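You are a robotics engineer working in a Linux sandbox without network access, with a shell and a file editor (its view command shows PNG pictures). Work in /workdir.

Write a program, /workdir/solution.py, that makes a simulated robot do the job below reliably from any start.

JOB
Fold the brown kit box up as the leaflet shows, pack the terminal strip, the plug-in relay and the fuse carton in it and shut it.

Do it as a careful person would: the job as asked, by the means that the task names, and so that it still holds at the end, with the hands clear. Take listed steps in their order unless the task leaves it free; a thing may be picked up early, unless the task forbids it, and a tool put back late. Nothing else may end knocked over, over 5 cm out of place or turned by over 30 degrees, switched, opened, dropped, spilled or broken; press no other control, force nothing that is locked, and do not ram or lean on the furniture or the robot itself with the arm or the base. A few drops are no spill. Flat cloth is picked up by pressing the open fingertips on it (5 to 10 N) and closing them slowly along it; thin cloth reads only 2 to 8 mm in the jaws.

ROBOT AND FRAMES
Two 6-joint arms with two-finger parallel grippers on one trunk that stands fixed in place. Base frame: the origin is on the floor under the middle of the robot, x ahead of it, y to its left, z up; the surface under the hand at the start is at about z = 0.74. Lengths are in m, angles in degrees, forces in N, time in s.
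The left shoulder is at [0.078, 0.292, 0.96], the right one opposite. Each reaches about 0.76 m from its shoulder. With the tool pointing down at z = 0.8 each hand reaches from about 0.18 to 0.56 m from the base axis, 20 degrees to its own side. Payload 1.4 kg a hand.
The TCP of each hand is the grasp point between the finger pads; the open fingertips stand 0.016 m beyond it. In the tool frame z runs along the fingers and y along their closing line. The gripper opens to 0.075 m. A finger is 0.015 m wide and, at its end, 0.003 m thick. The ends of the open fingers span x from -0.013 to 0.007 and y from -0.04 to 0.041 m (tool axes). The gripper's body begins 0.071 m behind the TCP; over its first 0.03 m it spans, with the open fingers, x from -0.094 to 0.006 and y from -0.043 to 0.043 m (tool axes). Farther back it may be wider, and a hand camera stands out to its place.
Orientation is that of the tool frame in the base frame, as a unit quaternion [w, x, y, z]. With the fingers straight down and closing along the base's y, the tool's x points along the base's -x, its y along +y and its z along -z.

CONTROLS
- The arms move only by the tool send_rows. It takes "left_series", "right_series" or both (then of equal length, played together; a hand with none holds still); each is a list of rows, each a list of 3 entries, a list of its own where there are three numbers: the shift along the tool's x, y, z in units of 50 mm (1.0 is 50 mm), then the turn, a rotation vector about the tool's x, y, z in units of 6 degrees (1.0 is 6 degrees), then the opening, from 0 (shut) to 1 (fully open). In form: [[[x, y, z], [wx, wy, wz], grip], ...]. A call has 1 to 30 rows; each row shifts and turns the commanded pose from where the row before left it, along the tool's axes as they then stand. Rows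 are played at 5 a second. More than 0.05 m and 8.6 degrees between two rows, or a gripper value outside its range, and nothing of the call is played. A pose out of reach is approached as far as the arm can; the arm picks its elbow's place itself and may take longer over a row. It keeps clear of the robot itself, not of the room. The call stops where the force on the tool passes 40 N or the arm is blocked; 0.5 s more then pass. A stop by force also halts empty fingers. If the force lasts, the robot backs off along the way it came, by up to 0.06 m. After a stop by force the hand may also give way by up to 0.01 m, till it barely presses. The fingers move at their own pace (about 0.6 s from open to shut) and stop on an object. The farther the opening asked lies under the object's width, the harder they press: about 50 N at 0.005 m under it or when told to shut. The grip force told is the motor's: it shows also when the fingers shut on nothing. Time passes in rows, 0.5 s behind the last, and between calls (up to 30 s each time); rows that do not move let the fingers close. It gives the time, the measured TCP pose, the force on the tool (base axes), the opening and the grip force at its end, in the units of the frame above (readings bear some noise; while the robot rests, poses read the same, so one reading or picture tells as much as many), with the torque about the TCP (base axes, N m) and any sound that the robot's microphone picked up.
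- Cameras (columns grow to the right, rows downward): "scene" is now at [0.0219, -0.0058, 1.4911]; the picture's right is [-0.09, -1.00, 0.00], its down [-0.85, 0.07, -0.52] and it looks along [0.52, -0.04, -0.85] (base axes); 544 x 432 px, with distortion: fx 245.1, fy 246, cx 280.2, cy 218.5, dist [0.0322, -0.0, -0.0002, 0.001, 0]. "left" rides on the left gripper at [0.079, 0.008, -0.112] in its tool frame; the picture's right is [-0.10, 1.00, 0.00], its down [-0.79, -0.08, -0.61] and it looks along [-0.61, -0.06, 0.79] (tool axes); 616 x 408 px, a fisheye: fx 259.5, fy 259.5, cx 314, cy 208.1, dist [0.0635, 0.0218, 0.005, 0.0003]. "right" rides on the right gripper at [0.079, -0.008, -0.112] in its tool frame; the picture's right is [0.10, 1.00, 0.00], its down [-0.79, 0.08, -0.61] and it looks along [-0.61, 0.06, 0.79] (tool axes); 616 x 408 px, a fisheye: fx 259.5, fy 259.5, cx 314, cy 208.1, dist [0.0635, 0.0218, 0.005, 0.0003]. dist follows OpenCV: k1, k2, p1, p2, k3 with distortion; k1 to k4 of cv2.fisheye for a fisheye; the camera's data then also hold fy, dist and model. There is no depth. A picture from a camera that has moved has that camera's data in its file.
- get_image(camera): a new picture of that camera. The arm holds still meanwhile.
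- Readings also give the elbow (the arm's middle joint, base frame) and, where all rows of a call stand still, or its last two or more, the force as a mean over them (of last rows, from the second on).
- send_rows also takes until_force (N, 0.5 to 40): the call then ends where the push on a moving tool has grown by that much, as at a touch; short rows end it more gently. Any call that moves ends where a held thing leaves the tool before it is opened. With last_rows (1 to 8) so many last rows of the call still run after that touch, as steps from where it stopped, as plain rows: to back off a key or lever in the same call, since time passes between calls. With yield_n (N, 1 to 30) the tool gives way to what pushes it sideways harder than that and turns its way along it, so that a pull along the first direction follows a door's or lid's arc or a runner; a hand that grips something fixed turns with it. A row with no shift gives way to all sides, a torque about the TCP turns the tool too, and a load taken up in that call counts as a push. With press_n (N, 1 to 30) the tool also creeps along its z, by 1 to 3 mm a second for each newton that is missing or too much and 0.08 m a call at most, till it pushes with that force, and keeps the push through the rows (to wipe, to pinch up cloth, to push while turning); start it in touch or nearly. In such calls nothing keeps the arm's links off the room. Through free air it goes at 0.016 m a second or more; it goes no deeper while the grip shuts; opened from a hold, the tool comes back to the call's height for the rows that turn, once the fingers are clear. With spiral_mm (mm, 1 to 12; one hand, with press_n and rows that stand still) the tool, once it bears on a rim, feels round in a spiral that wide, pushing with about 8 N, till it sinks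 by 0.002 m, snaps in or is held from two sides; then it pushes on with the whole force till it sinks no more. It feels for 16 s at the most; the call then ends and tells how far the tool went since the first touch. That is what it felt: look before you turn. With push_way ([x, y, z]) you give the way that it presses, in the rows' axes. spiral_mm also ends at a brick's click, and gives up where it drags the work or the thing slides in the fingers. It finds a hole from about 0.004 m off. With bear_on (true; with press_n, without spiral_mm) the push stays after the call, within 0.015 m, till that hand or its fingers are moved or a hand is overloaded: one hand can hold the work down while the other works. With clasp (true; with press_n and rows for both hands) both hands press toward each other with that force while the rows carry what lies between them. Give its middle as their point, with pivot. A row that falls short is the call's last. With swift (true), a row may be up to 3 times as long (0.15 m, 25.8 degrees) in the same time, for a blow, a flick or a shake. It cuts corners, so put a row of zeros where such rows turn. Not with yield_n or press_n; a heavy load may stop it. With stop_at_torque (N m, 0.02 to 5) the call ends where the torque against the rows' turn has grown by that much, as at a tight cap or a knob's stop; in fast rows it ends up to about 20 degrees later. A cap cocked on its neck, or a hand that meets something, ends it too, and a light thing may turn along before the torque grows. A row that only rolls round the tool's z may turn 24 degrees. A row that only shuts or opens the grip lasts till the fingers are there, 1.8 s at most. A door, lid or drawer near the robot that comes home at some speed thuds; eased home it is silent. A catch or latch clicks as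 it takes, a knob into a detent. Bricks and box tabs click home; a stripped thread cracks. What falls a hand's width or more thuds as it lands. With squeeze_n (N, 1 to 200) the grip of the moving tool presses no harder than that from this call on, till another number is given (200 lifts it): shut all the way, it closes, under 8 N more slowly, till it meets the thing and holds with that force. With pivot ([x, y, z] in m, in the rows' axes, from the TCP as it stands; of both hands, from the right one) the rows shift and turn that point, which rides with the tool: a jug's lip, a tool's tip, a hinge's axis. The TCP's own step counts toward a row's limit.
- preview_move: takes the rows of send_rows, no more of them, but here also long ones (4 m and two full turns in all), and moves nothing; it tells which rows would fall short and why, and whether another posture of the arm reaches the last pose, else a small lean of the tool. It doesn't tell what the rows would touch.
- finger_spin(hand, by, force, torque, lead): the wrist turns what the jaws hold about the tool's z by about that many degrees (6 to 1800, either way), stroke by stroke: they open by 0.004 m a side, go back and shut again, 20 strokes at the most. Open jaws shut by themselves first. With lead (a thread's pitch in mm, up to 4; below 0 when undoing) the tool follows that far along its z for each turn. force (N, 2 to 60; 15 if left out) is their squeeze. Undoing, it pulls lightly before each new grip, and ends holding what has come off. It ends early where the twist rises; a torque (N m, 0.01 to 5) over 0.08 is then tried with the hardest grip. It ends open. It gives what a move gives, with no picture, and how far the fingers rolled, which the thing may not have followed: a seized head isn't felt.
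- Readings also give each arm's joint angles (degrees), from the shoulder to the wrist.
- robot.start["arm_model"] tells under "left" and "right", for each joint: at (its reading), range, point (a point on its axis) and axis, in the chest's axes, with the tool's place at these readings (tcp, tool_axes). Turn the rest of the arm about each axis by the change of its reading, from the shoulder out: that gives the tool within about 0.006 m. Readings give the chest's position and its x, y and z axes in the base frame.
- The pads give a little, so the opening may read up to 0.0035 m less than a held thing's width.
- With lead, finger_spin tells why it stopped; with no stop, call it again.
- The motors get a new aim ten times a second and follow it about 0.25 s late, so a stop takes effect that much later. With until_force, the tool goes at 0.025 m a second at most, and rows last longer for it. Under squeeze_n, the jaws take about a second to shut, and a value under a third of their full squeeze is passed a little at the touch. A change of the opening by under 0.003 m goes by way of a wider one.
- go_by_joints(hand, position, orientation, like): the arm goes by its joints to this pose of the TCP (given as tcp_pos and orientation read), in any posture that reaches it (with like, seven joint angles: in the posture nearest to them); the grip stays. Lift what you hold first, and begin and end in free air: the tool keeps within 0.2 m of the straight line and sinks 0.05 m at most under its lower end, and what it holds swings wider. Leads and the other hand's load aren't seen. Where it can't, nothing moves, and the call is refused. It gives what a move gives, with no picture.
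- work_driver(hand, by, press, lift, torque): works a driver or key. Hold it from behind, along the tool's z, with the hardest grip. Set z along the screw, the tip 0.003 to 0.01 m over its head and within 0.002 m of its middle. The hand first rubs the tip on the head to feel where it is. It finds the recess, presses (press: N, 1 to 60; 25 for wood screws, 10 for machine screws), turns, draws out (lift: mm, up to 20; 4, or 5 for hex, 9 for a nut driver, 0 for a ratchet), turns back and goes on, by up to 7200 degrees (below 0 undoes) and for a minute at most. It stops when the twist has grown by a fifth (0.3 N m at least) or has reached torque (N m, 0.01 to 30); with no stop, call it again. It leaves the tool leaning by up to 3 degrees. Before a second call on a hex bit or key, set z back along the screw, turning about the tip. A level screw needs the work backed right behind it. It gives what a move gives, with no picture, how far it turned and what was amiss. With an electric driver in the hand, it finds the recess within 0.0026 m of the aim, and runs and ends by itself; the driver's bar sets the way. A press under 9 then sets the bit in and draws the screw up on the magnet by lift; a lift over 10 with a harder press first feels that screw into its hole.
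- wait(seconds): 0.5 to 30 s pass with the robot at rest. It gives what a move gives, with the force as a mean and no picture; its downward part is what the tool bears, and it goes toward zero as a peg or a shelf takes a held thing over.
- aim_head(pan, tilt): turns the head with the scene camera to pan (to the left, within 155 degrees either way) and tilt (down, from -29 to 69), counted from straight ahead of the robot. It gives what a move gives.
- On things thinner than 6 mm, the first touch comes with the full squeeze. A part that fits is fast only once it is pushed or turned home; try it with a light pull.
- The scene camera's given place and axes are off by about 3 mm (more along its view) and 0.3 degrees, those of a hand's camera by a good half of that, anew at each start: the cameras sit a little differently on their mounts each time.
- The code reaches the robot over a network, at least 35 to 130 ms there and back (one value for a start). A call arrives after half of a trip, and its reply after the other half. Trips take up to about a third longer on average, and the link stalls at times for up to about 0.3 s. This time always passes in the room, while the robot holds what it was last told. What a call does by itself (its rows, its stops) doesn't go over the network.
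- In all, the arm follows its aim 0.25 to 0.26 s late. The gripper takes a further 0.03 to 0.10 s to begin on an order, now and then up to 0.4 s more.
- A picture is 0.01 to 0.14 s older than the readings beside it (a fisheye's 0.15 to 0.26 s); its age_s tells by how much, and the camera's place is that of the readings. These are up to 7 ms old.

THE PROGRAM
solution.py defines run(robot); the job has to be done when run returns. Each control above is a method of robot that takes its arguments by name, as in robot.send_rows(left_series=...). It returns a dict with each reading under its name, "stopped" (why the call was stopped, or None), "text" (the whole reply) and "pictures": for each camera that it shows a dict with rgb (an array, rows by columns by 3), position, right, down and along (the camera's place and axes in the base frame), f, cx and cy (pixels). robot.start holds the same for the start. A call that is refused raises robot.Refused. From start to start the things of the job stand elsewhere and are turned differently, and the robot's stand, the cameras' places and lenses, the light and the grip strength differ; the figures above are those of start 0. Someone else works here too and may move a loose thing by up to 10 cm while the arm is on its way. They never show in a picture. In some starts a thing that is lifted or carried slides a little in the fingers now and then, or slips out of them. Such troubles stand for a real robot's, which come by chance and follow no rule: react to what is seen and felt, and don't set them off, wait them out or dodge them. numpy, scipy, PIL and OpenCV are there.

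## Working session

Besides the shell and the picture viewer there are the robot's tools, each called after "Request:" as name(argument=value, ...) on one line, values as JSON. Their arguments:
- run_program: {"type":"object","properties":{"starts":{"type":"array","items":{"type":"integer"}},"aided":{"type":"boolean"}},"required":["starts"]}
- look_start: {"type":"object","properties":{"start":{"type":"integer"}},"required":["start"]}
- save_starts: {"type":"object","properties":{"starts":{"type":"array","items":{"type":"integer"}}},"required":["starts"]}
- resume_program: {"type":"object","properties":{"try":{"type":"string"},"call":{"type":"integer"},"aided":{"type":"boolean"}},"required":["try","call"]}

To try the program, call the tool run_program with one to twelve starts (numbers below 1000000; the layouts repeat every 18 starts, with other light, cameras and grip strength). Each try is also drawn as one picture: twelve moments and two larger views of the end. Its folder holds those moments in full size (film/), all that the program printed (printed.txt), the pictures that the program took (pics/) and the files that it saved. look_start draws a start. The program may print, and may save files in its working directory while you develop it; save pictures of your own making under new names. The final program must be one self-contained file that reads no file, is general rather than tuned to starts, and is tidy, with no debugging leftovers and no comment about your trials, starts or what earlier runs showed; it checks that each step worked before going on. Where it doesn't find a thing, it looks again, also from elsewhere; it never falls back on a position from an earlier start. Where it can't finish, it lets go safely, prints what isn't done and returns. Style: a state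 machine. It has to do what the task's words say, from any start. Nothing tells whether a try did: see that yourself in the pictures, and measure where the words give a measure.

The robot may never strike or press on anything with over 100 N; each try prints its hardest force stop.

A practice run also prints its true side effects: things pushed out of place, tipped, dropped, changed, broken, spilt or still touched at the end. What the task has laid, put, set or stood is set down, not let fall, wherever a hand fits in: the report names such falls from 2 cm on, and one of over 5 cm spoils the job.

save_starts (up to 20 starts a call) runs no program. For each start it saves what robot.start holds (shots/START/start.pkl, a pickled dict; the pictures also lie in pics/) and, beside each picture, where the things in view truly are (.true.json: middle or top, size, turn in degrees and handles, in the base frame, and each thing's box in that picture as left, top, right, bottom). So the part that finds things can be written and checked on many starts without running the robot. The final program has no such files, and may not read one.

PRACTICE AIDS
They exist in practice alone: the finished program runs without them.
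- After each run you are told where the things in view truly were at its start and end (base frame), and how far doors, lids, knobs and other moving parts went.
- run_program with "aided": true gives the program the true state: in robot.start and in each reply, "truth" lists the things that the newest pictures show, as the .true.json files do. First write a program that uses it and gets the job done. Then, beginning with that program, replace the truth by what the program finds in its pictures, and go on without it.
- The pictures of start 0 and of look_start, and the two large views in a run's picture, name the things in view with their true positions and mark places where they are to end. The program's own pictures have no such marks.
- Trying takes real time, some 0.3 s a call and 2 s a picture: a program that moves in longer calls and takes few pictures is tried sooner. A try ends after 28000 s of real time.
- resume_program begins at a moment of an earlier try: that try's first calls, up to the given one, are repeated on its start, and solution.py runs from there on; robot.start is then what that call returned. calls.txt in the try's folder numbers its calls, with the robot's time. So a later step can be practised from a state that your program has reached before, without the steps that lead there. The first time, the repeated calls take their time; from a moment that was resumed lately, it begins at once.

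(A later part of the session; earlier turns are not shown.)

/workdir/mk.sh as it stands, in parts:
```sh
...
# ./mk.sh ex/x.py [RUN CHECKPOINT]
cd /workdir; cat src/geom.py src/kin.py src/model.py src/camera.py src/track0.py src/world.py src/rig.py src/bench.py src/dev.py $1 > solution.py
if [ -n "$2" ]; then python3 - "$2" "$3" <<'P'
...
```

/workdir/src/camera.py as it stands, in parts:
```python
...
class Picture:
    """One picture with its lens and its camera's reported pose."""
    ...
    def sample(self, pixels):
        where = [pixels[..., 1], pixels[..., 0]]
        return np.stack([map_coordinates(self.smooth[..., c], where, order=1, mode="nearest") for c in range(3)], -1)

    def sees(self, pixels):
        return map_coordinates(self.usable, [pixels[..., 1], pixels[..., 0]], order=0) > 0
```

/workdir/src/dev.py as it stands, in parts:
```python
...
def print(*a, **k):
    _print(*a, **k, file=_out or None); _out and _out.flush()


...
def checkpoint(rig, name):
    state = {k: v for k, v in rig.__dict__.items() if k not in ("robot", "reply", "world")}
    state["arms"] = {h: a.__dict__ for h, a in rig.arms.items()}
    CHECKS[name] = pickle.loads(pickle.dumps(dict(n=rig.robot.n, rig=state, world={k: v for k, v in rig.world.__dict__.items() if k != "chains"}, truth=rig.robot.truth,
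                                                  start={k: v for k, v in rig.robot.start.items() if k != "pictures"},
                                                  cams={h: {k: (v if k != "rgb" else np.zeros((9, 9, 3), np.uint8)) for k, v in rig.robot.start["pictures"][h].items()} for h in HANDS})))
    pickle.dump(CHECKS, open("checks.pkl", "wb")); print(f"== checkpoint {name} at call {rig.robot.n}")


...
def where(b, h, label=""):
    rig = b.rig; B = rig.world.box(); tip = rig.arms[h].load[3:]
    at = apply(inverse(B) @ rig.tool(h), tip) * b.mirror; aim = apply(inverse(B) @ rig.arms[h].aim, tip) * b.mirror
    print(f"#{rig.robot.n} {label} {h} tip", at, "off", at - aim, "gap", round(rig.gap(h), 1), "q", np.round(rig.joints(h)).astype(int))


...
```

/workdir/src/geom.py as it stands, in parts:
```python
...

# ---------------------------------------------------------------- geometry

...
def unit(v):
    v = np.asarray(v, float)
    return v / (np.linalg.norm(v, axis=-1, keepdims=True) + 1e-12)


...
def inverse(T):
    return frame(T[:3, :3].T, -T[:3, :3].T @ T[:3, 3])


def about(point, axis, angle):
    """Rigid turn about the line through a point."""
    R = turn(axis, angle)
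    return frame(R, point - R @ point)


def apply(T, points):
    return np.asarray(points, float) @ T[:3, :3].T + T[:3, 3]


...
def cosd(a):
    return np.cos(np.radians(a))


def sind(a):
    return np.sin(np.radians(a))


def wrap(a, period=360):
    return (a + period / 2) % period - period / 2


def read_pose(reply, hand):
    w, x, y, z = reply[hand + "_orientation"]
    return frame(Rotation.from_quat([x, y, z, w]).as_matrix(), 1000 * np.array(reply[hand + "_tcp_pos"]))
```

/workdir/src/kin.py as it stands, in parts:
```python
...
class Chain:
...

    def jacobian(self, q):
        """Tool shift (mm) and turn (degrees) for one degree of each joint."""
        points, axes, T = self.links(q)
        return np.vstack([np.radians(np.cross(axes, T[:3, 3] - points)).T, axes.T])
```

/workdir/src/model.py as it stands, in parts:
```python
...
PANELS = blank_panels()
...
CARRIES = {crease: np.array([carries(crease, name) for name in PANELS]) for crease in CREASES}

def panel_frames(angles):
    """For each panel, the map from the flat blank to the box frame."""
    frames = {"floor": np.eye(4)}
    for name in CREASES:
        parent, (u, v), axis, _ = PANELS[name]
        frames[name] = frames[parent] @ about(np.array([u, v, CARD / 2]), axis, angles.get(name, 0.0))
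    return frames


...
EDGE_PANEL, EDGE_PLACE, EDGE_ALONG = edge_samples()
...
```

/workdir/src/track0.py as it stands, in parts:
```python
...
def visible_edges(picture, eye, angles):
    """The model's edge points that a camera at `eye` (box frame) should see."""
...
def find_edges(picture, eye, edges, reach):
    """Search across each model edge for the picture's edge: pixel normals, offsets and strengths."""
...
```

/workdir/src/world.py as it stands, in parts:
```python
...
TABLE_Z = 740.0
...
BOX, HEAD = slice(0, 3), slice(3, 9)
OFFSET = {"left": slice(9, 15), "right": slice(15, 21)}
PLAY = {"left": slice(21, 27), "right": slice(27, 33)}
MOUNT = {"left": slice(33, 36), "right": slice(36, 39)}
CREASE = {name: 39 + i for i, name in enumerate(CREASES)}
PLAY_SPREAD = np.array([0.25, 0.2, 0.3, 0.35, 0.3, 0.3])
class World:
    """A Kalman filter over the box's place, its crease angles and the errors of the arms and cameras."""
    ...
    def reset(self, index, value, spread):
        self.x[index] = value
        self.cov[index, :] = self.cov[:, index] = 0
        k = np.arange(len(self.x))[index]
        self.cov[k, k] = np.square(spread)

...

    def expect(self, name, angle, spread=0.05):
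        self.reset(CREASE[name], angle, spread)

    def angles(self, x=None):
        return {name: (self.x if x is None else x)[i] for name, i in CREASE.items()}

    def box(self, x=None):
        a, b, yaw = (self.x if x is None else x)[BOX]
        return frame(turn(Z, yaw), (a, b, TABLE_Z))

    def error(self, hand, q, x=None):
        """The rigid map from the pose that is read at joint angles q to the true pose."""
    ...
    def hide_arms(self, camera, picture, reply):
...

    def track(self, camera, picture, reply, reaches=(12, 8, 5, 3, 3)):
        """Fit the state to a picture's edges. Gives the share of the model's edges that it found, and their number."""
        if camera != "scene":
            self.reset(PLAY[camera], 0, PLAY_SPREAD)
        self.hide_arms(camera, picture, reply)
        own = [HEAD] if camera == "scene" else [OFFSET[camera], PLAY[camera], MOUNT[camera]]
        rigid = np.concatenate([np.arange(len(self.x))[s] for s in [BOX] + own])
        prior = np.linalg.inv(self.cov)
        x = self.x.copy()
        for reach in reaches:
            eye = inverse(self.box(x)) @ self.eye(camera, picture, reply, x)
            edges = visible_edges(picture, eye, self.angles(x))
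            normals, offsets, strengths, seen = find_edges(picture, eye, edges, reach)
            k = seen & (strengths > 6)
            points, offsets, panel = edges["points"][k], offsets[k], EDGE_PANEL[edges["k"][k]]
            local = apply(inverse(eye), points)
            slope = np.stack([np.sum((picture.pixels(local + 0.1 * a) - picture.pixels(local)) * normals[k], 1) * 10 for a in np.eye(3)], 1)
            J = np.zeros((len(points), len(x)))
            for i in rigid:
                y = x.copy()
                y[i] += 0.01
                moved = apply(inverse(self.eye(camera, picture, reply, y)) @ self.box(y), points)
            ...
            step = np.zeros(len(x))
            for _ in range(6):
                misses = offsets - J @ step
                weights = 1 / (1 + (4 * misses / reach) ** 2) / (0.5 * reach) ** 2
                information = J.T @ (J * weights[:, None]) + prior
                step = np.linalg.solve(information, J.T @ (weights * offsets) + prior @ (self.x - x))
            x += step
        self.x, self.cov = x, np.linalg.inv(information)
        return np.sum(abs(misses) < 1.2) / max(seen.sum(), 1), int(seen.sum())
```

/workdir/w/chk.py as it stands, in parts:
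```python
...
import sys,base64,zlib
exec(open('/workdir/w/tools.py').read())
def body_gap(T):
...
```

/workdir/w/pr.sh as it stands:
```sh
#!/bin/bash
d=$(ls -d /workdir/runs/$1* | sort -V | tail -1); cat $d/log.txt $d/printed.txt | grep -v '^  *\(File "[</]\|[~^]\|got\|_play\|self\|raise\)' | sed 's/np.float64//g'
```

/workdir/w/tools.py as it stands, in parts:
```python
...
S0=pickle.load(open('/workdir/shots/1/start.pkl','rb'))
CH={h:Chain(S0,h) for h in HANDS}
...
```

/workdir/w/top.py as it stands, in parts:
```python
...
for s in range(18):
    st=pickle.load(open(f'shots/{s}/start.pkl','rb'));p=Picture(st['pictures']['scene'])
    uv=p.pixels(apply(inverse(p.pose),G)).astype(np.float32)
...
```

```bash
cd /workdir; w/pr.sh 048 | cut -c1-230;  w/pr.sh 055 | cut -c1-170 | grep "prise\|truth\|asked\|top" | cut -c1-150
```

```text
#276 roll left tip [ 12.3 -74.3  85.9] off [ 0.3  0.2 -0.2] gap 50.1 q [  6  31 114  31  48   6]
#277 roll left tip [ 12.4 -50.3  58.5] off [ 0.4 -1.5  2.9] gap 42.6 q [ 15  32 112  29  62  16]
#278 roll left tip [ 14.5 -49.5  28.4] off [ 2.5  0.4 -7.4] gap 36.7 q [ 25  37 104  37  84  24]
#279 roll left tip [ 13.3 -57.9  17.7] off [ 1.3  0.1 -3.1] gap 25.5 q [ 27  39 102  38  88  26]
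#280 roll left tip [ 13.3 -72.6  18.8] off [1.3 0.9 3.4] gap 8.4 q [ 26  39 103  37  87  25]
== checkpoint squeezed at call 280
#281 S 28 27.2 left tip [ 14.2 -71.9  16.2] off [2.2 1.6 1.2] gap 8.7 q [ 26  39 103  37  88  25]
#282  left truth ([0.375, 0.052, 0.741], 177.0, 0) {'front': 89.9, 'top': 71.6, 'inner': 108.6, 's+': 89.4, 'fe+': 89.6, 'be+': 83.7, 's-': 89.9, 'fe-': 89.6, 'be-': 77.7}
#283 S 20 21.0 left tip [ 13.5 -74.   15.8] off [ 1.5 -0.5  0.8] gap 9.0 q [ 26  39 103  37  88  25]
#284  left truth ([0.375, 0.052, 0.741], 177.0, 0) {'front': 89.8, 'top': 74.6, 'inner': 105.6, 's+': 89.4, 'fe+': 89.6, 'be+': 83.7, 's-': 89.9, 'fe-': 89.6, 'be-': 77.7}
   !! call 285 heard: click, click
   !! call 285 heard click, click
#285 S 14 15.7 left tip [ 13.3 -74.   15.1] off [ 1.3 -0.5  0.1] gap 9.0 q [ 26  39 103  37  88  25]
#286  left truth ([0.375, 0.052, 0.741], 177.0, 0) {'front': 89.6, 'top': 80.2, 'inner': 100.2, 's+': 89.4, 'fe+': 89.6, 'be+': 83.7, 's-': 89.9, 'fe-': 89.6, 'be-': 77.7}
#287 S 10 10.7 left tip [ 13.2 -73.9  14.1] off [ 1.2 -0.4 -0.9] gap 9.2 q [ 26  39 104  36  88  25]
#288  left truth ([0.375, 0.052, 0.741], 177.0, 0) {'front': 89.6, 'top': 80.3, 'inner': 100.2, 's+': 89.4, 'fe+': 89.6, 'be+': 83.7, 's-': 89.8, 'fe-': 89.6, 'be-': 77.7}
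#291  left truth ([0.375, 0.052, 0.741], 177.0, 0) {'front': 89.5, 'top': 79.6, 'inner': 99.4, 's+': 89.4, 'fe+': 89.6, 'be+': 83.7, 's-': 89.8, 'fe-': 89.6, 'be-': 77.7}
#294  left truth ([0.375, 0.052, 0.741], 177.0, 0) {'front': 89.5, 'top': 79.6, 'inner': 99.4, 's+': 89.4, 'fe+': 89.6, 'be+': 83.7, 's-': 89.8, 'fe-': 89.6, 'be-': 77.7}
== checkpoint froll at call 296
prise [62.7 62.2 61.6 43.1]
#329  right truth ([0.364, 0.049, 0.742], 178.0, 0) {'front': 89.5, 'top': 79.6, 'inner': 99.4, 's+': 89.4, 'fe+': 89.6, 'fe-': 89.6, 'be-': 77.7, 'w-
prise [62.7 61.9 60.5 44.5]
#344  right truth ([0.363, 0.05, 0.742], 178.0, 0) {'w-': 16.2}
prise [59.9 58.8 56.  49.8 36.7]
#363  right truth ([0.353, 0.053, 0.742], 175.0, 0) {'w-': 19.6}
prise [65.5 63.3 60.2 48.7]
#379  right truth ([0.347, 0.056, 0.742], 174.0, 0) {'w-': 26.2}
#388 top 153 right tip [-116.7  213.7    9.7] off [ 3.6 -0.7 -5.5] gap 2.2 q [ 32  52 153 -89 104 -73]
#390  right truth ([0.39, 0.054, 0.742], 176.0, 0) {'flap': 1.4, 'w-': 151.9}
#393  right truth ([0.4, 0.055, 0.742], 174.0, 0) {'w-': 91.0}
prise [65.  64.7 63.8 62.7 61. ]
#412  right truth ([0.4, 0.055, 0.742], 174.0, 0) {'be+': 83.4, 'w+': 14.3}
prise [64.7 63.3 60.2 57.1 54.  51.2]
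#429  right truth ([0.4, 0.055, 0.742], 174.0, 0) {'w+': 34.0}
#443 top 122 right tip [ 78.  220.8  19.3] off [-0.7  0.8 -0.2] gap 2.2 q [ 19  41 105  53  60 -65]
#445  right truth ([0.407, 0.056, 0.742], 174.0, 0) {'w+': 120.6}
#448  right truth ([0.405, 0.054, 0.741], 174.0, 0) {'w+': 71.4}
asked 155.515873015873 19.975836365701063 0.1 [-5.2, 1.7, 19.5]
#459  right truth ([0.403, 0.054, 0.742], 174.0, 0) {'w+': 159.4}
#461  right truth ([0.403, 0.054, 0.742], 174.0, 0) {'w+': 95.6}
prise [68.  67.5 66.4 63.8 61.6]
#477  right truth ([0.403, 0.052, 0.741], 174.0, 0) {'flap': 16.2}
prise [67.8 65.8 63.  57.4 51.8 45.9]
#498  right truth ([0.403, 0.056, 0.742], 174.0, 0) {'flap': 33.6}
#507 top 98 right tip [ 10.  280.8  17. ] off [ 0.  -0.8 -1.4] gap 2.5 q [ 16  35 110  37  98  23]
#509  right truth ([0.407, 0.057, 0.741], 174.0, 0) {'lid': 2.6, 'flap': 94.2}
#512  right truth ([0.403, 0.051, 0.741], 174.0, 0) {'lid': -0.0, 'flap': 52.5}
```

```bash
cd /workdir; cat > w/it1.py <<'E'
exec(open('/workdir/w/tools.py').read())
ims=[];n=0
for s in range(18):
    st=pickle.load(open(f'shots/{s}/start.pkl','rb'))
    for cam in ('left','right'):
        f=glob.glob(f'shots/{s}/pics/*{cam}.true.json')[0]; d=json.load(open(f)); d=d if isinstance(d,list) else d['things']
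        rgb=st['pictures'][cam]['rgb']
        for t in d:
            if t['name'] in('terminal strip','plug-in relay','fuse carton'):
                if n<1: print(t); n+=1
                l,tp,r,b=t['box']; cx,cy=(l+r)//2,(tp+b)//2
                if max(r-l,b-tp)<30: continue
                im=cv2.copyMakeBorder(np.array(rgb)[...,::-1].copy(),60,60,60,60,0)[cy+10:cy+110,cx+10:cx+110]
                im=cv2.resize(im,None,fx=1.6,fy=1.6,interpolation=cv2.INTER_CUBIC); cv2.putText(im,str(s),(2,14),0,.5,(0,255,255),1); ims.append(im)
ims=ims[:32]
while len(ims)%8: ims.append(ims[0]*0)
cv2.imwrite('w/m.png',np.vstack([np.hstack(ims[i:i+8]) for i in range(0,len(ims),8)]))
print(CH['left'].limits)
E
python3 w/it1.py; grep -rh "out of reach" runs/*/log.txt runs/*/printed.txt | cut -c1-300 | sort | uniq -c | head; head -c 1500 runs/062_start1/calls.txt
```

```text
{'name': 'terminal strip', 'centre': [0.384, 0.279, 0.75], 'size': [0.09, 0.028, 0.021], 'yaw': -168.0, 'tilt': 0, 'foot_top_z': [0.74, 0.761], 'box': [365, 128, 390, 188]}
      8     raise Hindered(self.reply["stopped"] or "a pose is out of reach")
      5     raise Hindered(stop or "a pose is out of reach")
      1    !! call 10 left hand out of reach, approached as far as the arm can row 4 (row 4: the arm would meet the other arm; short by 0.02 m and 0.0 degrees)
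      1    !! call 11 left hand out of reach, approached as far as the arm can row 1 (row 1: the arm would meet the other arm; short by 0.05 m and 8.0 degrees)
      1    !! call 12 left hand out of reach, approached as far as the arm can row 1 (row 1: the arm would meet the other arm; short by 0.049 m and 8.0 degrees)
      1    !! call 13 left hand out of reach, approached as far as the arm can row 1 (row 1: the arm would meet the other arm; short by 0.048 m and 8.0 degrees)
      1    !! call 13 left hand out of reach, approached as far as the arm can row 1 (row 1: the arm would meet the robot's body; short by 0.016 m and 0.0 degrees)
      1    !! call 13 left hand out of reach, approached as far as the arm can row 2 (row 2: the arm would meet the robot's body; short by 0.008 m and 0.0 degrees)
      1    !! call 13 left hand out of reach, approached as far as the arm can row 3 (row 3: the arm would meet the robot's body; short by 0.011 m and 0.0 degrees)
      1    !! call 14 left hand out of reach, approached as far as the arm can row 1 (row 1: the arm would meet the other arm; short by 0.049 m and 8.0 degrees)
1 1.4 s go_by_joints
2 2.8 s go_by_joints
3 2.9 s get_image
4 6.3 s send_rows
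5 7.5 s wait
6 7.6 s get_image
7 8.7 s go_by_joints
8 9.9 s go_by_joints
9 11.0 s wait
10 11.1 s get_image
11 12.7 s wait
12 12.8 s get_image
13 14.4 s send_rows
14 15.6 s send_rows
15 16.5 s send_rows
16 17.4 s send_rows
17 19.3 s send_rows
18 20.3 s send_rows
19 21.6 s send_rows
20 21.7 s get_image
21 22.8 s go_by_joints
22 23.6 s go_by_joints
23 24.8 s wait
24 24.8 s get_image
25 26.4 s wait
26 26.6 s get_image
27 28.1 s send_rows
28 29.3 s send_rows
29 30.1 s send_rows
30 30.9 s send_rows
31 32.2 s send_rows
32 33.2 s send_rows
33 34.5 s send_rows
34 34.6 s get_image
35 35.6 s send_rows
36 36.8 s send_rows
37 38.2 s send_rows
38 40.3 s send_rows
39 42.0 s send_rows
40 43.9 s send_rows
41 44.0 s get_image
42 45.2 s wait
43 45.3 s get_image
44 47.3 s send_rows
45 48.4 s send_rows
46 49.4 s send_rows
47 50.4 s send_rows
48 51.4 s send_rows
49 52.5 s wait
50 52.6 s get_image
51 54.2 s send_rows
52 56.4 s send_rows
53 57.8 s send_rows
54 60.6 s send_rows
55 60.9 s get_image
56 63.7 s send_rows
57 63.8 s get_image
58 65.0 s wait
59 65.1 s get_image
60 66.4 s send_rows
61 67.5 s wait
62 67.7 s get_image
63 69.3 s send_rows
64 71.3 s send_rows
65 73.3 s send_rows
66 76.4 s send_rows
67 76.5 s get_image
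68 79.6 s send_rows
69 79.7 s get_image
70 80.8 s wait
71 80.9 s get_image
72 82.9 s send_rows
73 84.0 s wait
74 84.1 s get_image
75 86.0 s send_rows
76 87.7 s send_rows
77 94.1 s send_rows
78 109.7 s waiTraceback (most recent call last):
  File "/workdir/w/it1.py", line 11, in <module>
    l,tp,r,b=t['box']; cx,cy=(l+r)//2,(tp+b)//2
             ~^^^^^^^
KeyError: 'box'
```

View /workdir/w/m.png

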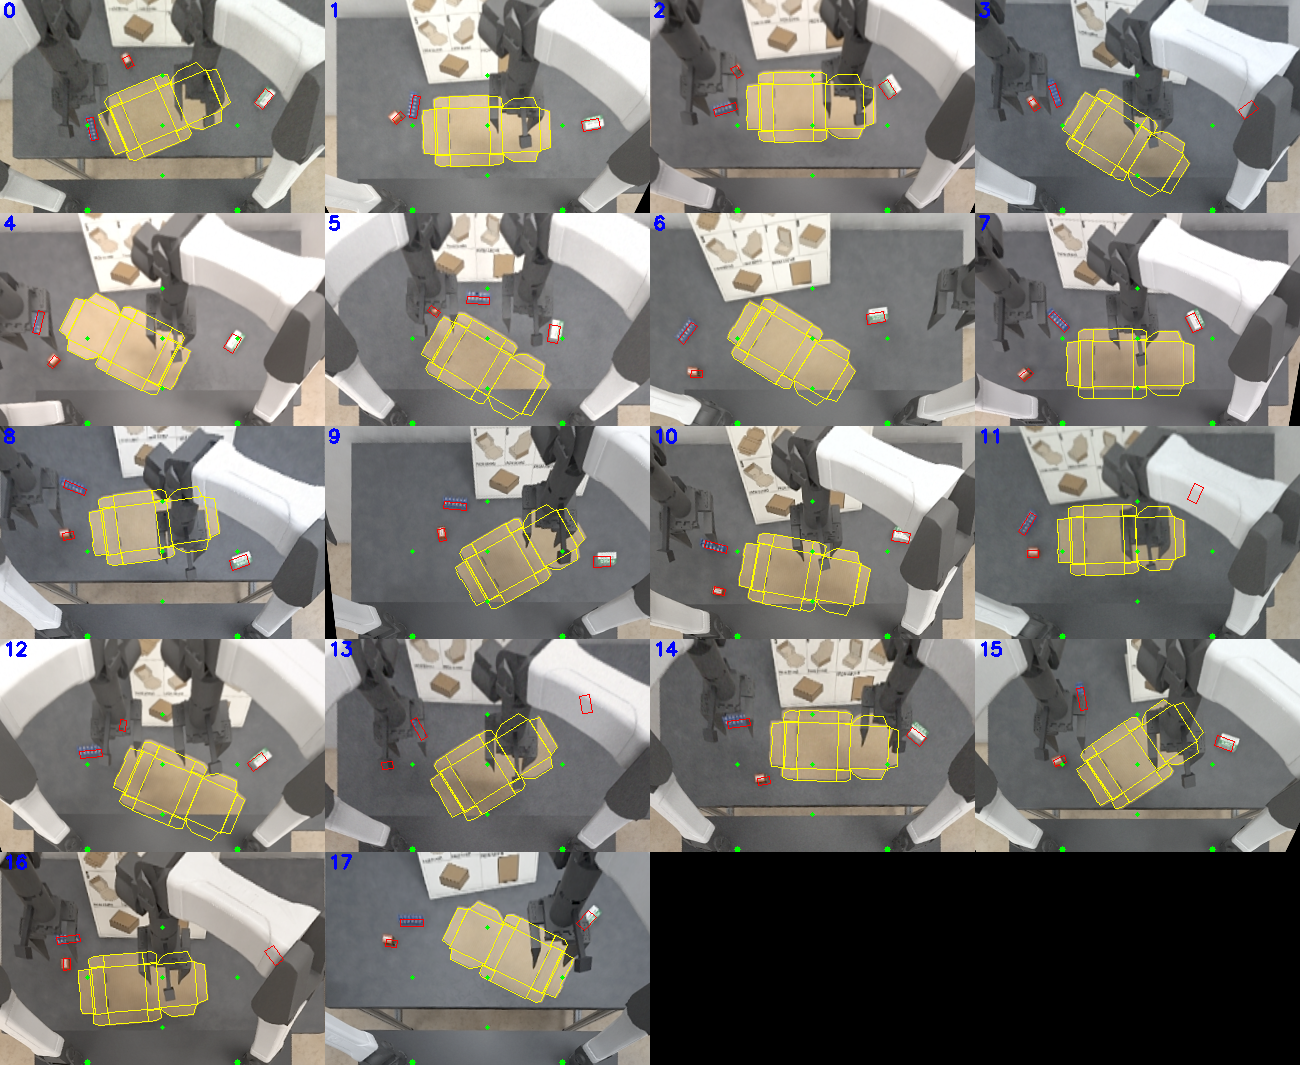

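```bash
cd /workdir; mkdir -p old && cp -r src old/src6 && cp ex/lib2.py old/lib2.py; python3 - <<'E'
exec(open('/workdir/w/tools.py').read())
print(CH['left'].limits, CH['right'].limits, CH['left'].column, CH['left'].wrist, CH['left'].upper, CH['left'].fore, CH['left'].fore_bend)
print(S0.keys())
E
cat w/p3.py | head -40
```

```text
[[-148.  173.]
 [ -88.  118.]
 [   2.  175.]
 [ -88.   88.]
 [   2.  178.]
 [-118.  118.]] [[-148.  173.]
 [ -88.  118.]
 [   2.  175.]
 [ -88.   88.]
 [   2.  178.]
 [-118.  118.]] [ 59.9 299.9 960. ] [ -44.     0.1 -166.3] 264.0346265715591 252.2381994146046 13.751324951098983
dict_keys(['stopped', 'text', 'time', 'left_tcp_pos', 'left_orientation', 'left_force', 'left_moment', 'left_finger_gap', 'left_gripper_force', 'left_joint angles', 'left_elbow', 'right_tcp_pos', 'right_orientation', 'right_force', 'right_moment', 'right_finger_gap', 'right_gripper_force', 'right_joint angles', 'right_elbow', 'chest position', 'chest axes', 'head pan, tilt', 'pictures', 'arm_model'])
exec(open('/workdir/w/tools.py').read())
import re
from scipy.optimize import least_squares
D_=pickle.load(open('/workdir/runs/021_start1/probe.pkl','rb'))
ch=CH['left']
bd=[];free=[];hit=[]
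for k,A,M,t in D_:
    if k!='body':continue
    m=re.search(r"row 2 \(row 2: the arm would meet the robot's body; short by ([\d.]+) m and ([\d.]+)",t)
    if m and 'row 1' not in t and float(m[2])<1: bd.append(shifted(A,[1000*float(m[1]),0,0]));hit.append(A)
    elif t.startswith('every'): free.append(A)
bd=np.array(bd);free=np.array(free);hit=np.array(hit)
def parts(Ts,p):
    C=np.array([[p[3],p[4],p[5]],[p[7],p[8],p[9]],[p[7],-p[8],p[9]],[-44,0,p[11]],[-44,0,-166],[p[14],0,p[15]]]);r=np.array([p[6],p[10],p[10],p[12],p[13],p[16]])
    P=np.einsum('nij,kj->nki',Ts[:,:3,:3],C)+Ts[:,None,:3,3]
    d=np.stack([P[...,0]-p[0],P[...,2]-p[1],p[2]-P[...,2]],-1)
    return np.linalg.norm(np.maximum(d,0),axis=2)+np.minimum(d.max(2),0)-r
dist=lambda Ts,p:parts(Ts,p).min(1)
p0=np.array([150,890,780, 88,8,-116,30, -50,25,-85,35, -120,45, 40, -10,-30,25.])
rng=np.random.default_rng(0);best=None
for i in range(25):
    f=lambda p:np.r_[dist(bd,p),np.minimum(dist(free,p),0),np.maximum(dist(hit,p),0),(p-p0)*.02,(p[0]-150)]
    r=least_squares(f,p0+rng.normal(0,12,len(p0)),loss='soft_l1',f_scale=2)
    if best is None or r.cost<best.cost:best=r
p=best.x;print(p,best.cost);print(np.sort(dist(bd,p)));print(np.bincount(parts(bd,p).argmin(1)));print(np.sort(dist(free,p))[:8])
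B=frame(turn(Z,181),(376,73,740))
for lean in (-5,6,15):
  for tilt in (0,15,30): print(lean,tilt,parts(np.array([B@fold_pose((91.4,33,0),-X,-Y,-56,z,lean,tilt,3) for z in (0,25,90)]),p).min(1))
```

```bash
cd /workdir; sed -i "s/if t\['name'\] in('terminal strip','plug-in relay','fuse carton'):/if 'box' in t and t['name'] in('terminal strip','plug-in relay','fuse carton'):/" w/it1.py; python3 w/it1.py | tail -1 && python3 -c "
import cv2;print(cv2.imread('/workdir/w/m.png').shape)"
```

```text
 [-118.  118.]]
(640, 1280, 3)
```

View /workdir/w/m.png

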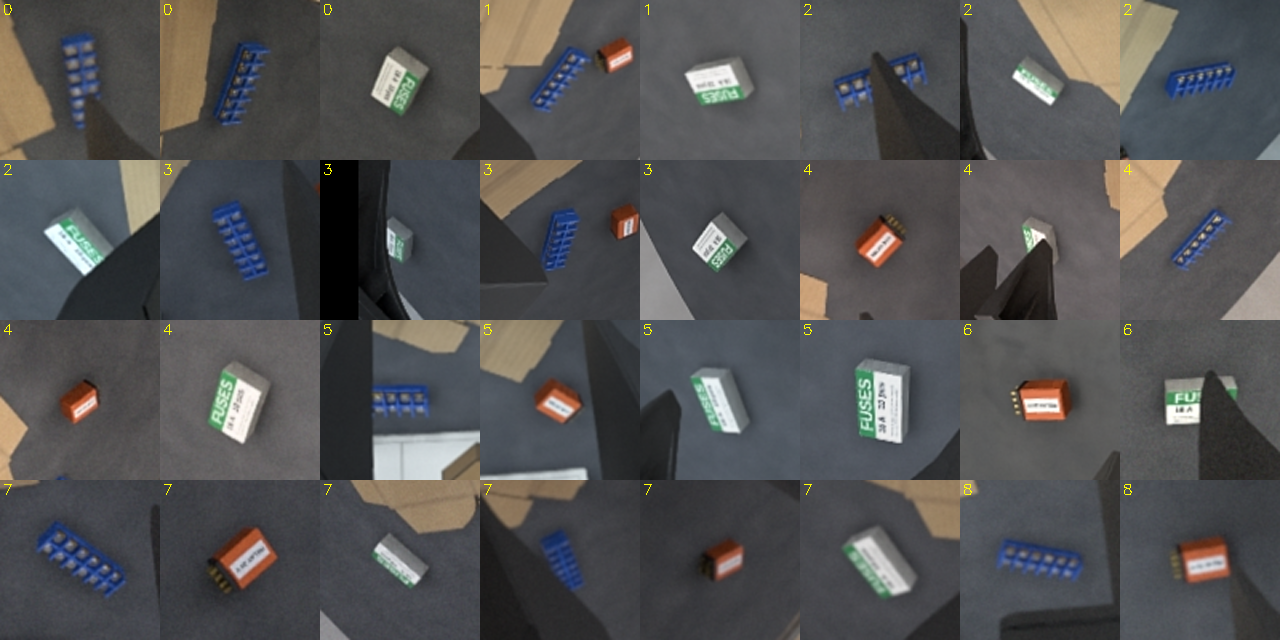

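```bash
cd /workdir; cat > src/head.py <<'E'
"""Fold the kit box, pack the three parts in it and shut it.

The job is a state machine (class Job). Below it lie the skills (Folder, Packer, Closer), the paths and poses at the
box (Bench), the arm control (Rig) and the estimate of the box, the arms and the cameras (World).
All lengths are in mm, angles in degrees and forces in N.
"""
import re
from collections import namedtuple
from itertools import product

import cv2
import numpy as np
from scipy.ndimage import gaussian_filter, label, map_coordinates
from scipy.spatial.transform import Rotation

E
python3 - <<'E'
import re
s=open('src/geom.py').read()
s=s[s.index('# ---------------------------------------------------------------- geometry'):]
s=s.replace('''def read_pose(reply, hand):''','''def pointing(lean, camera):
    """The tool's rotation when the hand leans by angles toward x and y and has its camera on the given side."""
    z = -unit([*np.tan(np.radians(lean)), 1])
    y = unit(np.cross(z, [*camera, 0]))
    return np.c_[np.cross(y, z), y, z]


def read_pose(reply, hand):''').replace('''def wrap(a, period=360):''','''def heading(a):
    return np.array([cosd(a), sind(a)])


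def wrap(a, period=360):''')
open('src/geom.py','w').write(s)
s=open('src/kin.py').read()
s=s[:s.index('    def jacobian')].rstrip()+'\n\n\n'
open('src/kin.py','w').write(s)
s=open('src/world.py').read()
s=s.replace('''    def expect(self, name, angle, spread=0.05):
        self.reset(CREASE[name], angle, spread)
''','''    def expect(self, name, angle, spread=0.05):
        self.reset(CREASE[name], angle, spread)

    def doubt(self, names, spread):
        """Allow for creases having turned."""
        for name in names:
            self.cov[CREASE[name], CREASE[name]] += spread ** 2

    def angle(self, name):
        return self.x[CREASE[name]]
''')
i=s.index('    def track(')
s=s[:i]+'''    def support(self, camera, picture, reply, angles):
        """How well a picture bears out the panels that would ride on some creases at these angles."""
        eye = inverse(self.box()) @ self.eye(camera, picture, reply)
        edges = visible_edges(picture, eye, {**self.angles(), **angles})
        _, _, strengths, seen = find_edges(picture, eye, edges, 1.5)
        return np.sum(np.clip(strengths[seen & riding(angles)[EDGE_PANEL[edges["k"]]]] / 20, 0, 1) - 0.45)

    def track(self, camera, picture, reply, reaches=(12, 8, 5, 3, 3), skip=()):
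        """Fit the state to a picture's edges, but for the panels that ride on the creases to skip.
        Gives the share of the model's edges that it found."""
        if camera != "scene":
            self.reset(PLAY[camera], 0, PLAY_SPREAD)
        own = [HEAD] if camera == "scene" else [OFFSET[camera], PLAY[camera], MOUNT[camera]]
        rigid = np.concatenate([np.arange(len(self.x))[s] for s in [BOX] + own])
        prior = np.linalg.inv(self.cov)
        x = self.x.copy()
        for reach in reaches:
            eye = inverse(self.box(x)) @ self.eye(camera, picture, reply, x)
            edges = visible_edges(picture, eye, self.angles(x))
            normals, offsets, strengths, seen = find_edges(picture, eye, edges, reach)
            seen &= ~riding(skip)[EDGE_PANEL[edges["k"]]]
'''+s[s.index('            k = seen & (strengths > 6)'):]
s=s.replace("return np.sum(abs(misses) < 1.2) / max(seen.sum(), 1), int(seen.sum())","return np.sum(abs(misses) < 1.2) / max(seen.sum(), 1)")
open('src/world.py','w').write(s)
s=open('src/model.py').read()
s=s.replace('''def panel_frames(angles):''','''def riding(creases):
    """Which panels ride on any of the creases."""
    return np.any([np.zeros(len(PANELS), bool)] + [CARRIES[crease] for crease in creases], 0)


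def panel_frames(angles):''')
open('src/model.py','w').write(s)
E
cat > src/find.py <<'E'
# ---------------------------------------------------------------- finding the box, the parts and the free table

PART_HEIGHT = 21.0
STRIP, RELAY, CARTON = "terminal strip", "plug-in relay", "fuse carton"
PART_SIZE = {STRIP: (90, 28), RELAY: (46, 28), CARTON: (70, 42)}
COLOURED_SIZE = {STRIP: (90, 28), RELAY: (35, 28), CARTON: (70, 42)}
Sighting = namedtuple("Sighting", "place yaw fit")


def rectangle(place, yaw, size):
    return place + np.array([(1, 1), (-1, 1), (-1, -1), (1, -1)]) * size / 2 @ [heading(yaw), heading(yaw + 90)]


def hull(points):
    return cv2.convexHull(np.asarray(points, np.float32))


class TopView:
    """A picture laid onto a level plane, as a grid with x down its rows and y along them."""

    def __init__(self, picture, eye, height, step, middle=(460, 0), size=(680, 1280)):
        self.eye, self.step, self.height = eye[:3, 3], step, TABLE_Z + height
        self.corner = np.array(middle) - np.array(size) / 2
        self.places = self.corner + step * np.moveaxis(np.indices([int(s / step) for s in size]), 0, -1)
        local = apply(inverse(eye), np.dstack([self.places, np.full(self.places.shape[:2], self.height)]))
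        pixels = picture.pixels(local)
        self.seen = picture.sees(pixels) & (unit(local)[..., 2] > 0.35)
        self.rgb = picture.sample(pixels)
        self.shares = self.rgb / (self.rgb.sum(-1, keepdims=True) + 20)

    def shadow(self, points):
        """Where points of the room show in the view."""
        return self.eye[:2] + (points[:, :2] - self.eye[:2]) * (self.eye[2] - self.height) / (self.eye[2] - points[:, 2:])

    def brownness(self):
        brown = self.shares[..., 0] - self.shares[..., 2]
        return np.clip((brown - np.percentile(brown[self.seen], 30) - 0.1) / 0.05, -1, 1) * self.seen

    def find_box(self, box, angles, turns):
        """Match the box's outline, turned by any of these angles: its place and yaw, and the share that matches."""
        frames, brown, half, best = panel_frames(angles), self.brownness().astype(np.float32), int(370 / self.step), (-1, None)
        outlines = [apply(box @ frames[name], [(u, v, 0) for u, v in PANELS[name][3]]) for name in PANELS]
        yaw = np.degrees(np.arctan2(box[1, 0], box[0, 0]))
        for angle in turns:
            shape = np.zeros((2 * half + 1,) * 2, np.uint8)
            for outline in outlines:
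                cells = (self.shadow(apply(about(box[:3, 3], Z, angle), outline)) - box[:2, 3]) / self.step + half
                cv2.fillPoly(shape, [np.round(cells[:, ::-1]).astype(np.int32)], 1)
            pattern = 2.0 * shape - cv2.dilate(shape, np.ones((9, 9), np.uint8))
            match = cv2.filter2D(brown, -1, pattern / abs(pattern).sum(), borderType=cv2.BORDER_CONSTANT)
            if match.max() > best[0]:
                best = match.max(), [*self.places.reshape(-1, 2)[match.argmax()], yaw + angle]
        return best[1], best[0]

    def blobs(self, name):
        """The places covered by each patch that has a part's colours."""
        r, g, b = np.moveaxis(self.shares, -1, 0)
        seed = {STRIP: b - np.maximum(r, g) - 0.13, RELAY: r - g - 0.2, CARTON: g - np.maximum(r, b) - 0.045}[name] > 0
        seed &= self.seen
        patches, count = label(cv2.dilate(seed.astype(np.uint8), np.ones((int(9 / self.step) | 1,) * 2, np.uint8)))
        for i in range(1, count + 1):
            patch = seed & (patches == i)
            if patch.sum() * self.step ** 2 < 90:
                continue
            if name == CARTON:
                near = self.seen & (np.linalg.norm(self.places - self.places[patch].mean(0), axis=-1) < 55)
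                white = near & (self.rgb[..., 2] > 0.76 * np.percentile(self.rgb[near, 2], 93))
                joined = label(cv2.dilate((patch | white).astype(np.uint8), np.ones((3, 3), np.uint8)))[0]
                patch |= white & np.isin(joined, joined[patch])
            yield self.places[patch]

    def find_part(self, name):
        """The best match of a part's outline among the patches of its colour. The view lies at the part's top."""
        best = Sighting(None, 0, 0)
        for places in self.blobs(name):
            outline = hull(places)
            moments = cv2.moments(outline)
            if not moments["m00"]:
                continue
            middle = np.array([moments["m10"], moments["m01"]]) / moments["m00"]
            foot = self.shadow(np.array([[*middle, self.height - PART_HEIGHT]]))[0] - middle
            foot *= 0.3 if name == CARTON else 1
            for yaw in range(0, 180, 3):
                top = rectangle(middle - foot / 2, yaw, COLOURED_SIZE[name])
                model = hull(np.vstack([top, top + foot]))
                common = cv2.intersectConvexConvex(outline, model)[0]
                fit = common / (moments["m00"] + cv2.contourArea(model) - common)
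                if fit > best.fit:
                    best = Sighting(middle - foot / 2, yaw, fit)
        return best


class Table:
    """What the head camera has seen of the table: where it ends, and where the leaflet stands."""

    def __init__(self, view, loose):
        """`loose` marks the cells that the blank and the parts cover."""
        self.view = view
        x, y = np.moveaxis(view.places, -1, 0)
        light = view.rgb.sum(-1)
        usual = np.median(light[view.seen & ~loose & (abs(x - 420) < 120) & (abs(y) < 450)])
        self.barred = cv2.morphologyEx((view.seen & ~loose & (light > 1.55 * usual)).astype(np.uint8), cv2.MORPH_OPEN, np.ones((3, 3))) > 0
        ahead = abs(y[0]) < 330
        beyond = (self.barred[:, ahead].sum(1) > 0.4 * (view.seen & ~loose)[:, ahead].sum(1) + 5) & (x[:, 0] < 340)
        self.near_edge = x[beyond, 0].max(initial=120) + 30
        self.foot = np.where(self.barred & (x > 450), x, 2000).min(0)

    def room(self, place):
        """How far a place lies from the table's edges and the leaflet."""
        return min(np.linalg.norm(self.view.places[self.barred] - place, axis=1).min(initial=999) - 15, place[0] - self.near_edge)

    def headroom(self, points):
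        """How far points of the room stay in front of the leaning leaflet."""
        foot = np.interp(points[:, 1], self.view.places[0, :, 1], self.foot)
        return (foot + 0.55 * (points[:, 2] - TABLE_Z) - points[:, 0]).min()


E
cat > w/it2.py <<'E'
import sys,pickle,glob,json,time
exec(''.join(open(f'/workdir/src/{n}.py').read() for n in ['head','geom','kin','model','camera','track0','world','find']))
np.set_printoptions(suppress=True, linewidth=200, precision=1)
ims=[]
for s in range(18):
    st=pickle.load(open(f'shots/{s}/start.pkl','rb')); T={}
    for f in glob.glob(f'shots/{s}/pics/*.true.json'):
        d=json.load(open(f))
        for t in (d if isinstance(d,list) else d['things']): T[t['name']]=t
    w=World(st); p=Picture(st['pictures']['scene']); w.hide_arms('scene',p,st); t0=time.time()
    v=TopView(p,p.pose,0,5); w.reset(BOX,[400,0,0],[1,1,1]); pose,m=v.find_box(w.box(),w.angles(),range(0,360,5)); w.reset(BOX,pose,[6,6,4]); sh=w.track('scene',p,st,(6,4,3,3))
    b=T['brown kit box']; out=f"{s:2d} m {m:.2f} sh {sh:.2f} err {w.x[:2]-np.array(b['centre'][:2])*1000} {wrap(w.x[2]-b['yaw']):.1f} t {time.time()-t0:.1f}"
    v2=TopView(p,p.pose,21,2.5); loose=np.zeros(v.seen.shape,np.uint8)
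    for n in PART_SIZE:
        g=v2.find_part(n); t=T[n]
        out+=' | '+('--' if g.place is None else f"{g.fit:.2f} {np.round(g.place-np.array(t['centre'][:2])*1000)} {wrap(g.yaw-t['yaw'],180):.0f}")
        if g.fit>.3: loose|=np.linalg.norm(v.places-g.place,axis=-1)<60
    q=apply(inverse(w.box()),np.dstack([v.places,v.places[...,0]*0])); loose|=(abs(q[...,0])<150)&(abs(q[...,1]-68)<265)
    tb=Table(v,loose>0); print(out,'edge',tb.near_edge,'foot',tb.foot.min())
    im=v.rgb[...,::-1].copy(); im[tb.barred]=(0,0,255); im[~v.seen]*=.3; ims.append(im[::-1,::-1].astype(np.uint8))
ims+=[ims[0]*0]*2
cv2.imwrite('w/m.png',np.vstack([np.hstack(ims[i:i+4]) for i in range(0,20,4)]))
E
python3 w/it2.py
```

```text
 0 m 0.48 sh 0.96 err [-2.2  5.4] -0.1 t 1.3 | 0.12 [20. 11.] 27 | -- | -- edge 150.0 foot 655.0
 1 m 0.58 sh 1.00 err [-0.5  2.2] 0.4 t 1.4 | 0.50 [-6.  8.] 12 | 0.26 [-11.   3.] 2 | -- edge 150.0 foot 455.0
 2 m 0.55 sh 1.00 err [ 0.9 -2. ] -0.3 t 1.3 | -- | -- | -- edge 150.0 foot 665.0
 3 m 0.61 sh 0.74 err [4.  1.5] -0.4 t 1.4 | 0.81 [ 4. -0.] 1 | 0.10 [-11. -10.] 6 | -- edge 150.0 foot 620.0
 4 m 0.62 sh 0.95 err [ 2.7 -2.3] -0.2 t 1.3 | -- | 0.27 [ -4. -14.] 6 | -- edge 150.0 foot 590.0
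 5 m 0.53 sh 0.27 err [31.3 20.4] 16.4 t 1.7 | -- | -- | 0.82 [ 7. -6.] 6 edge 150.0 foot 630.0
 6 m 0.82 sh 0.84 err [5.9 0.5] -0.6 t 1.4 | 0.03 [-8. 19.] 89 | 0.06 [-5. 12.] -23 | 0.95 [ 6. -2.] 0 edge 150.0 foot 550.0
 7 m 0.58 sh 0.50 err [  35.7 -137.4] -176.8 t 1.3 | 0.72 [ 1. -3.] -3 | 0.25 [-8. -4.] -64 | -- edge 150.0 foot 595.0
 8 m 0.44 sh 1.00 err [3.5 3.3] 0.5 t 1.2 | 0.67 [4. 0.] -9 | 0.12 [-10.   8.] -55 | -- edge 150.0 foot 645.0
 9 m 0.62 sh 0.90 err [ 4.2 -2.3] -0.3 t 1.2 | 0.70 [ 4. -3.] -10 | 0.36 [-5. -7.] 15 | -- edge 150.0 foot 455.0
10 m 0.63 sh 0.68 err [1.8 3.6] 0.3 t 1.2 | 0.22 [ 9. 34.] -31 | 0.39 [-9. -5.] -18 | -- edge 150.0 foot 510.0
11 m 0.47 sh 0.99 err [ 1.6 -1. ] 0.4 t 1.2 | 0.11 [ -2. -25.] 36 | 0.16 [ -8. -15.] -41 | -- edge 150.0 foot 590.0
12 m 0.50 sh 0.24 err [27.9  6. ] 10.1 t 1.3 | -- | -- | -- edge 150.0 foot 555.0
13 m 0.47 sh 0.94 err [3.2 4.3] -0.1 t 1.3 | -- | -- | -- edge 150.0 foot 645.0
14 m 0.71 sh 1.00 err [7.  9.3] 0.7 t 1.3 | -- | 0.14 [-6. 12.] -60 | -- edge 150.0 foot 630.0
15 m 0.51 sh 0.99 err [-5.7 -0.8] -0.0 t 1.4 | 0.13 [39.  3.] 7 | -- | -- edge 230.0 foot 650.0
16 m 0.63 sh 1.00 err [-0.5 -1.3] -0.1 t 1.4 | -- | 0.46 [-11.  -6.] -62 | -- edge 150.0 foot 560.0
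17 m 0.65 sh 1.00 err [0.7 1.4] -0.3 t 1.3 | 0.59 [ 5. -1.] -14 | 0.09 [-6. 10.] -42 | -- edge 150.0 foot 550.0
```

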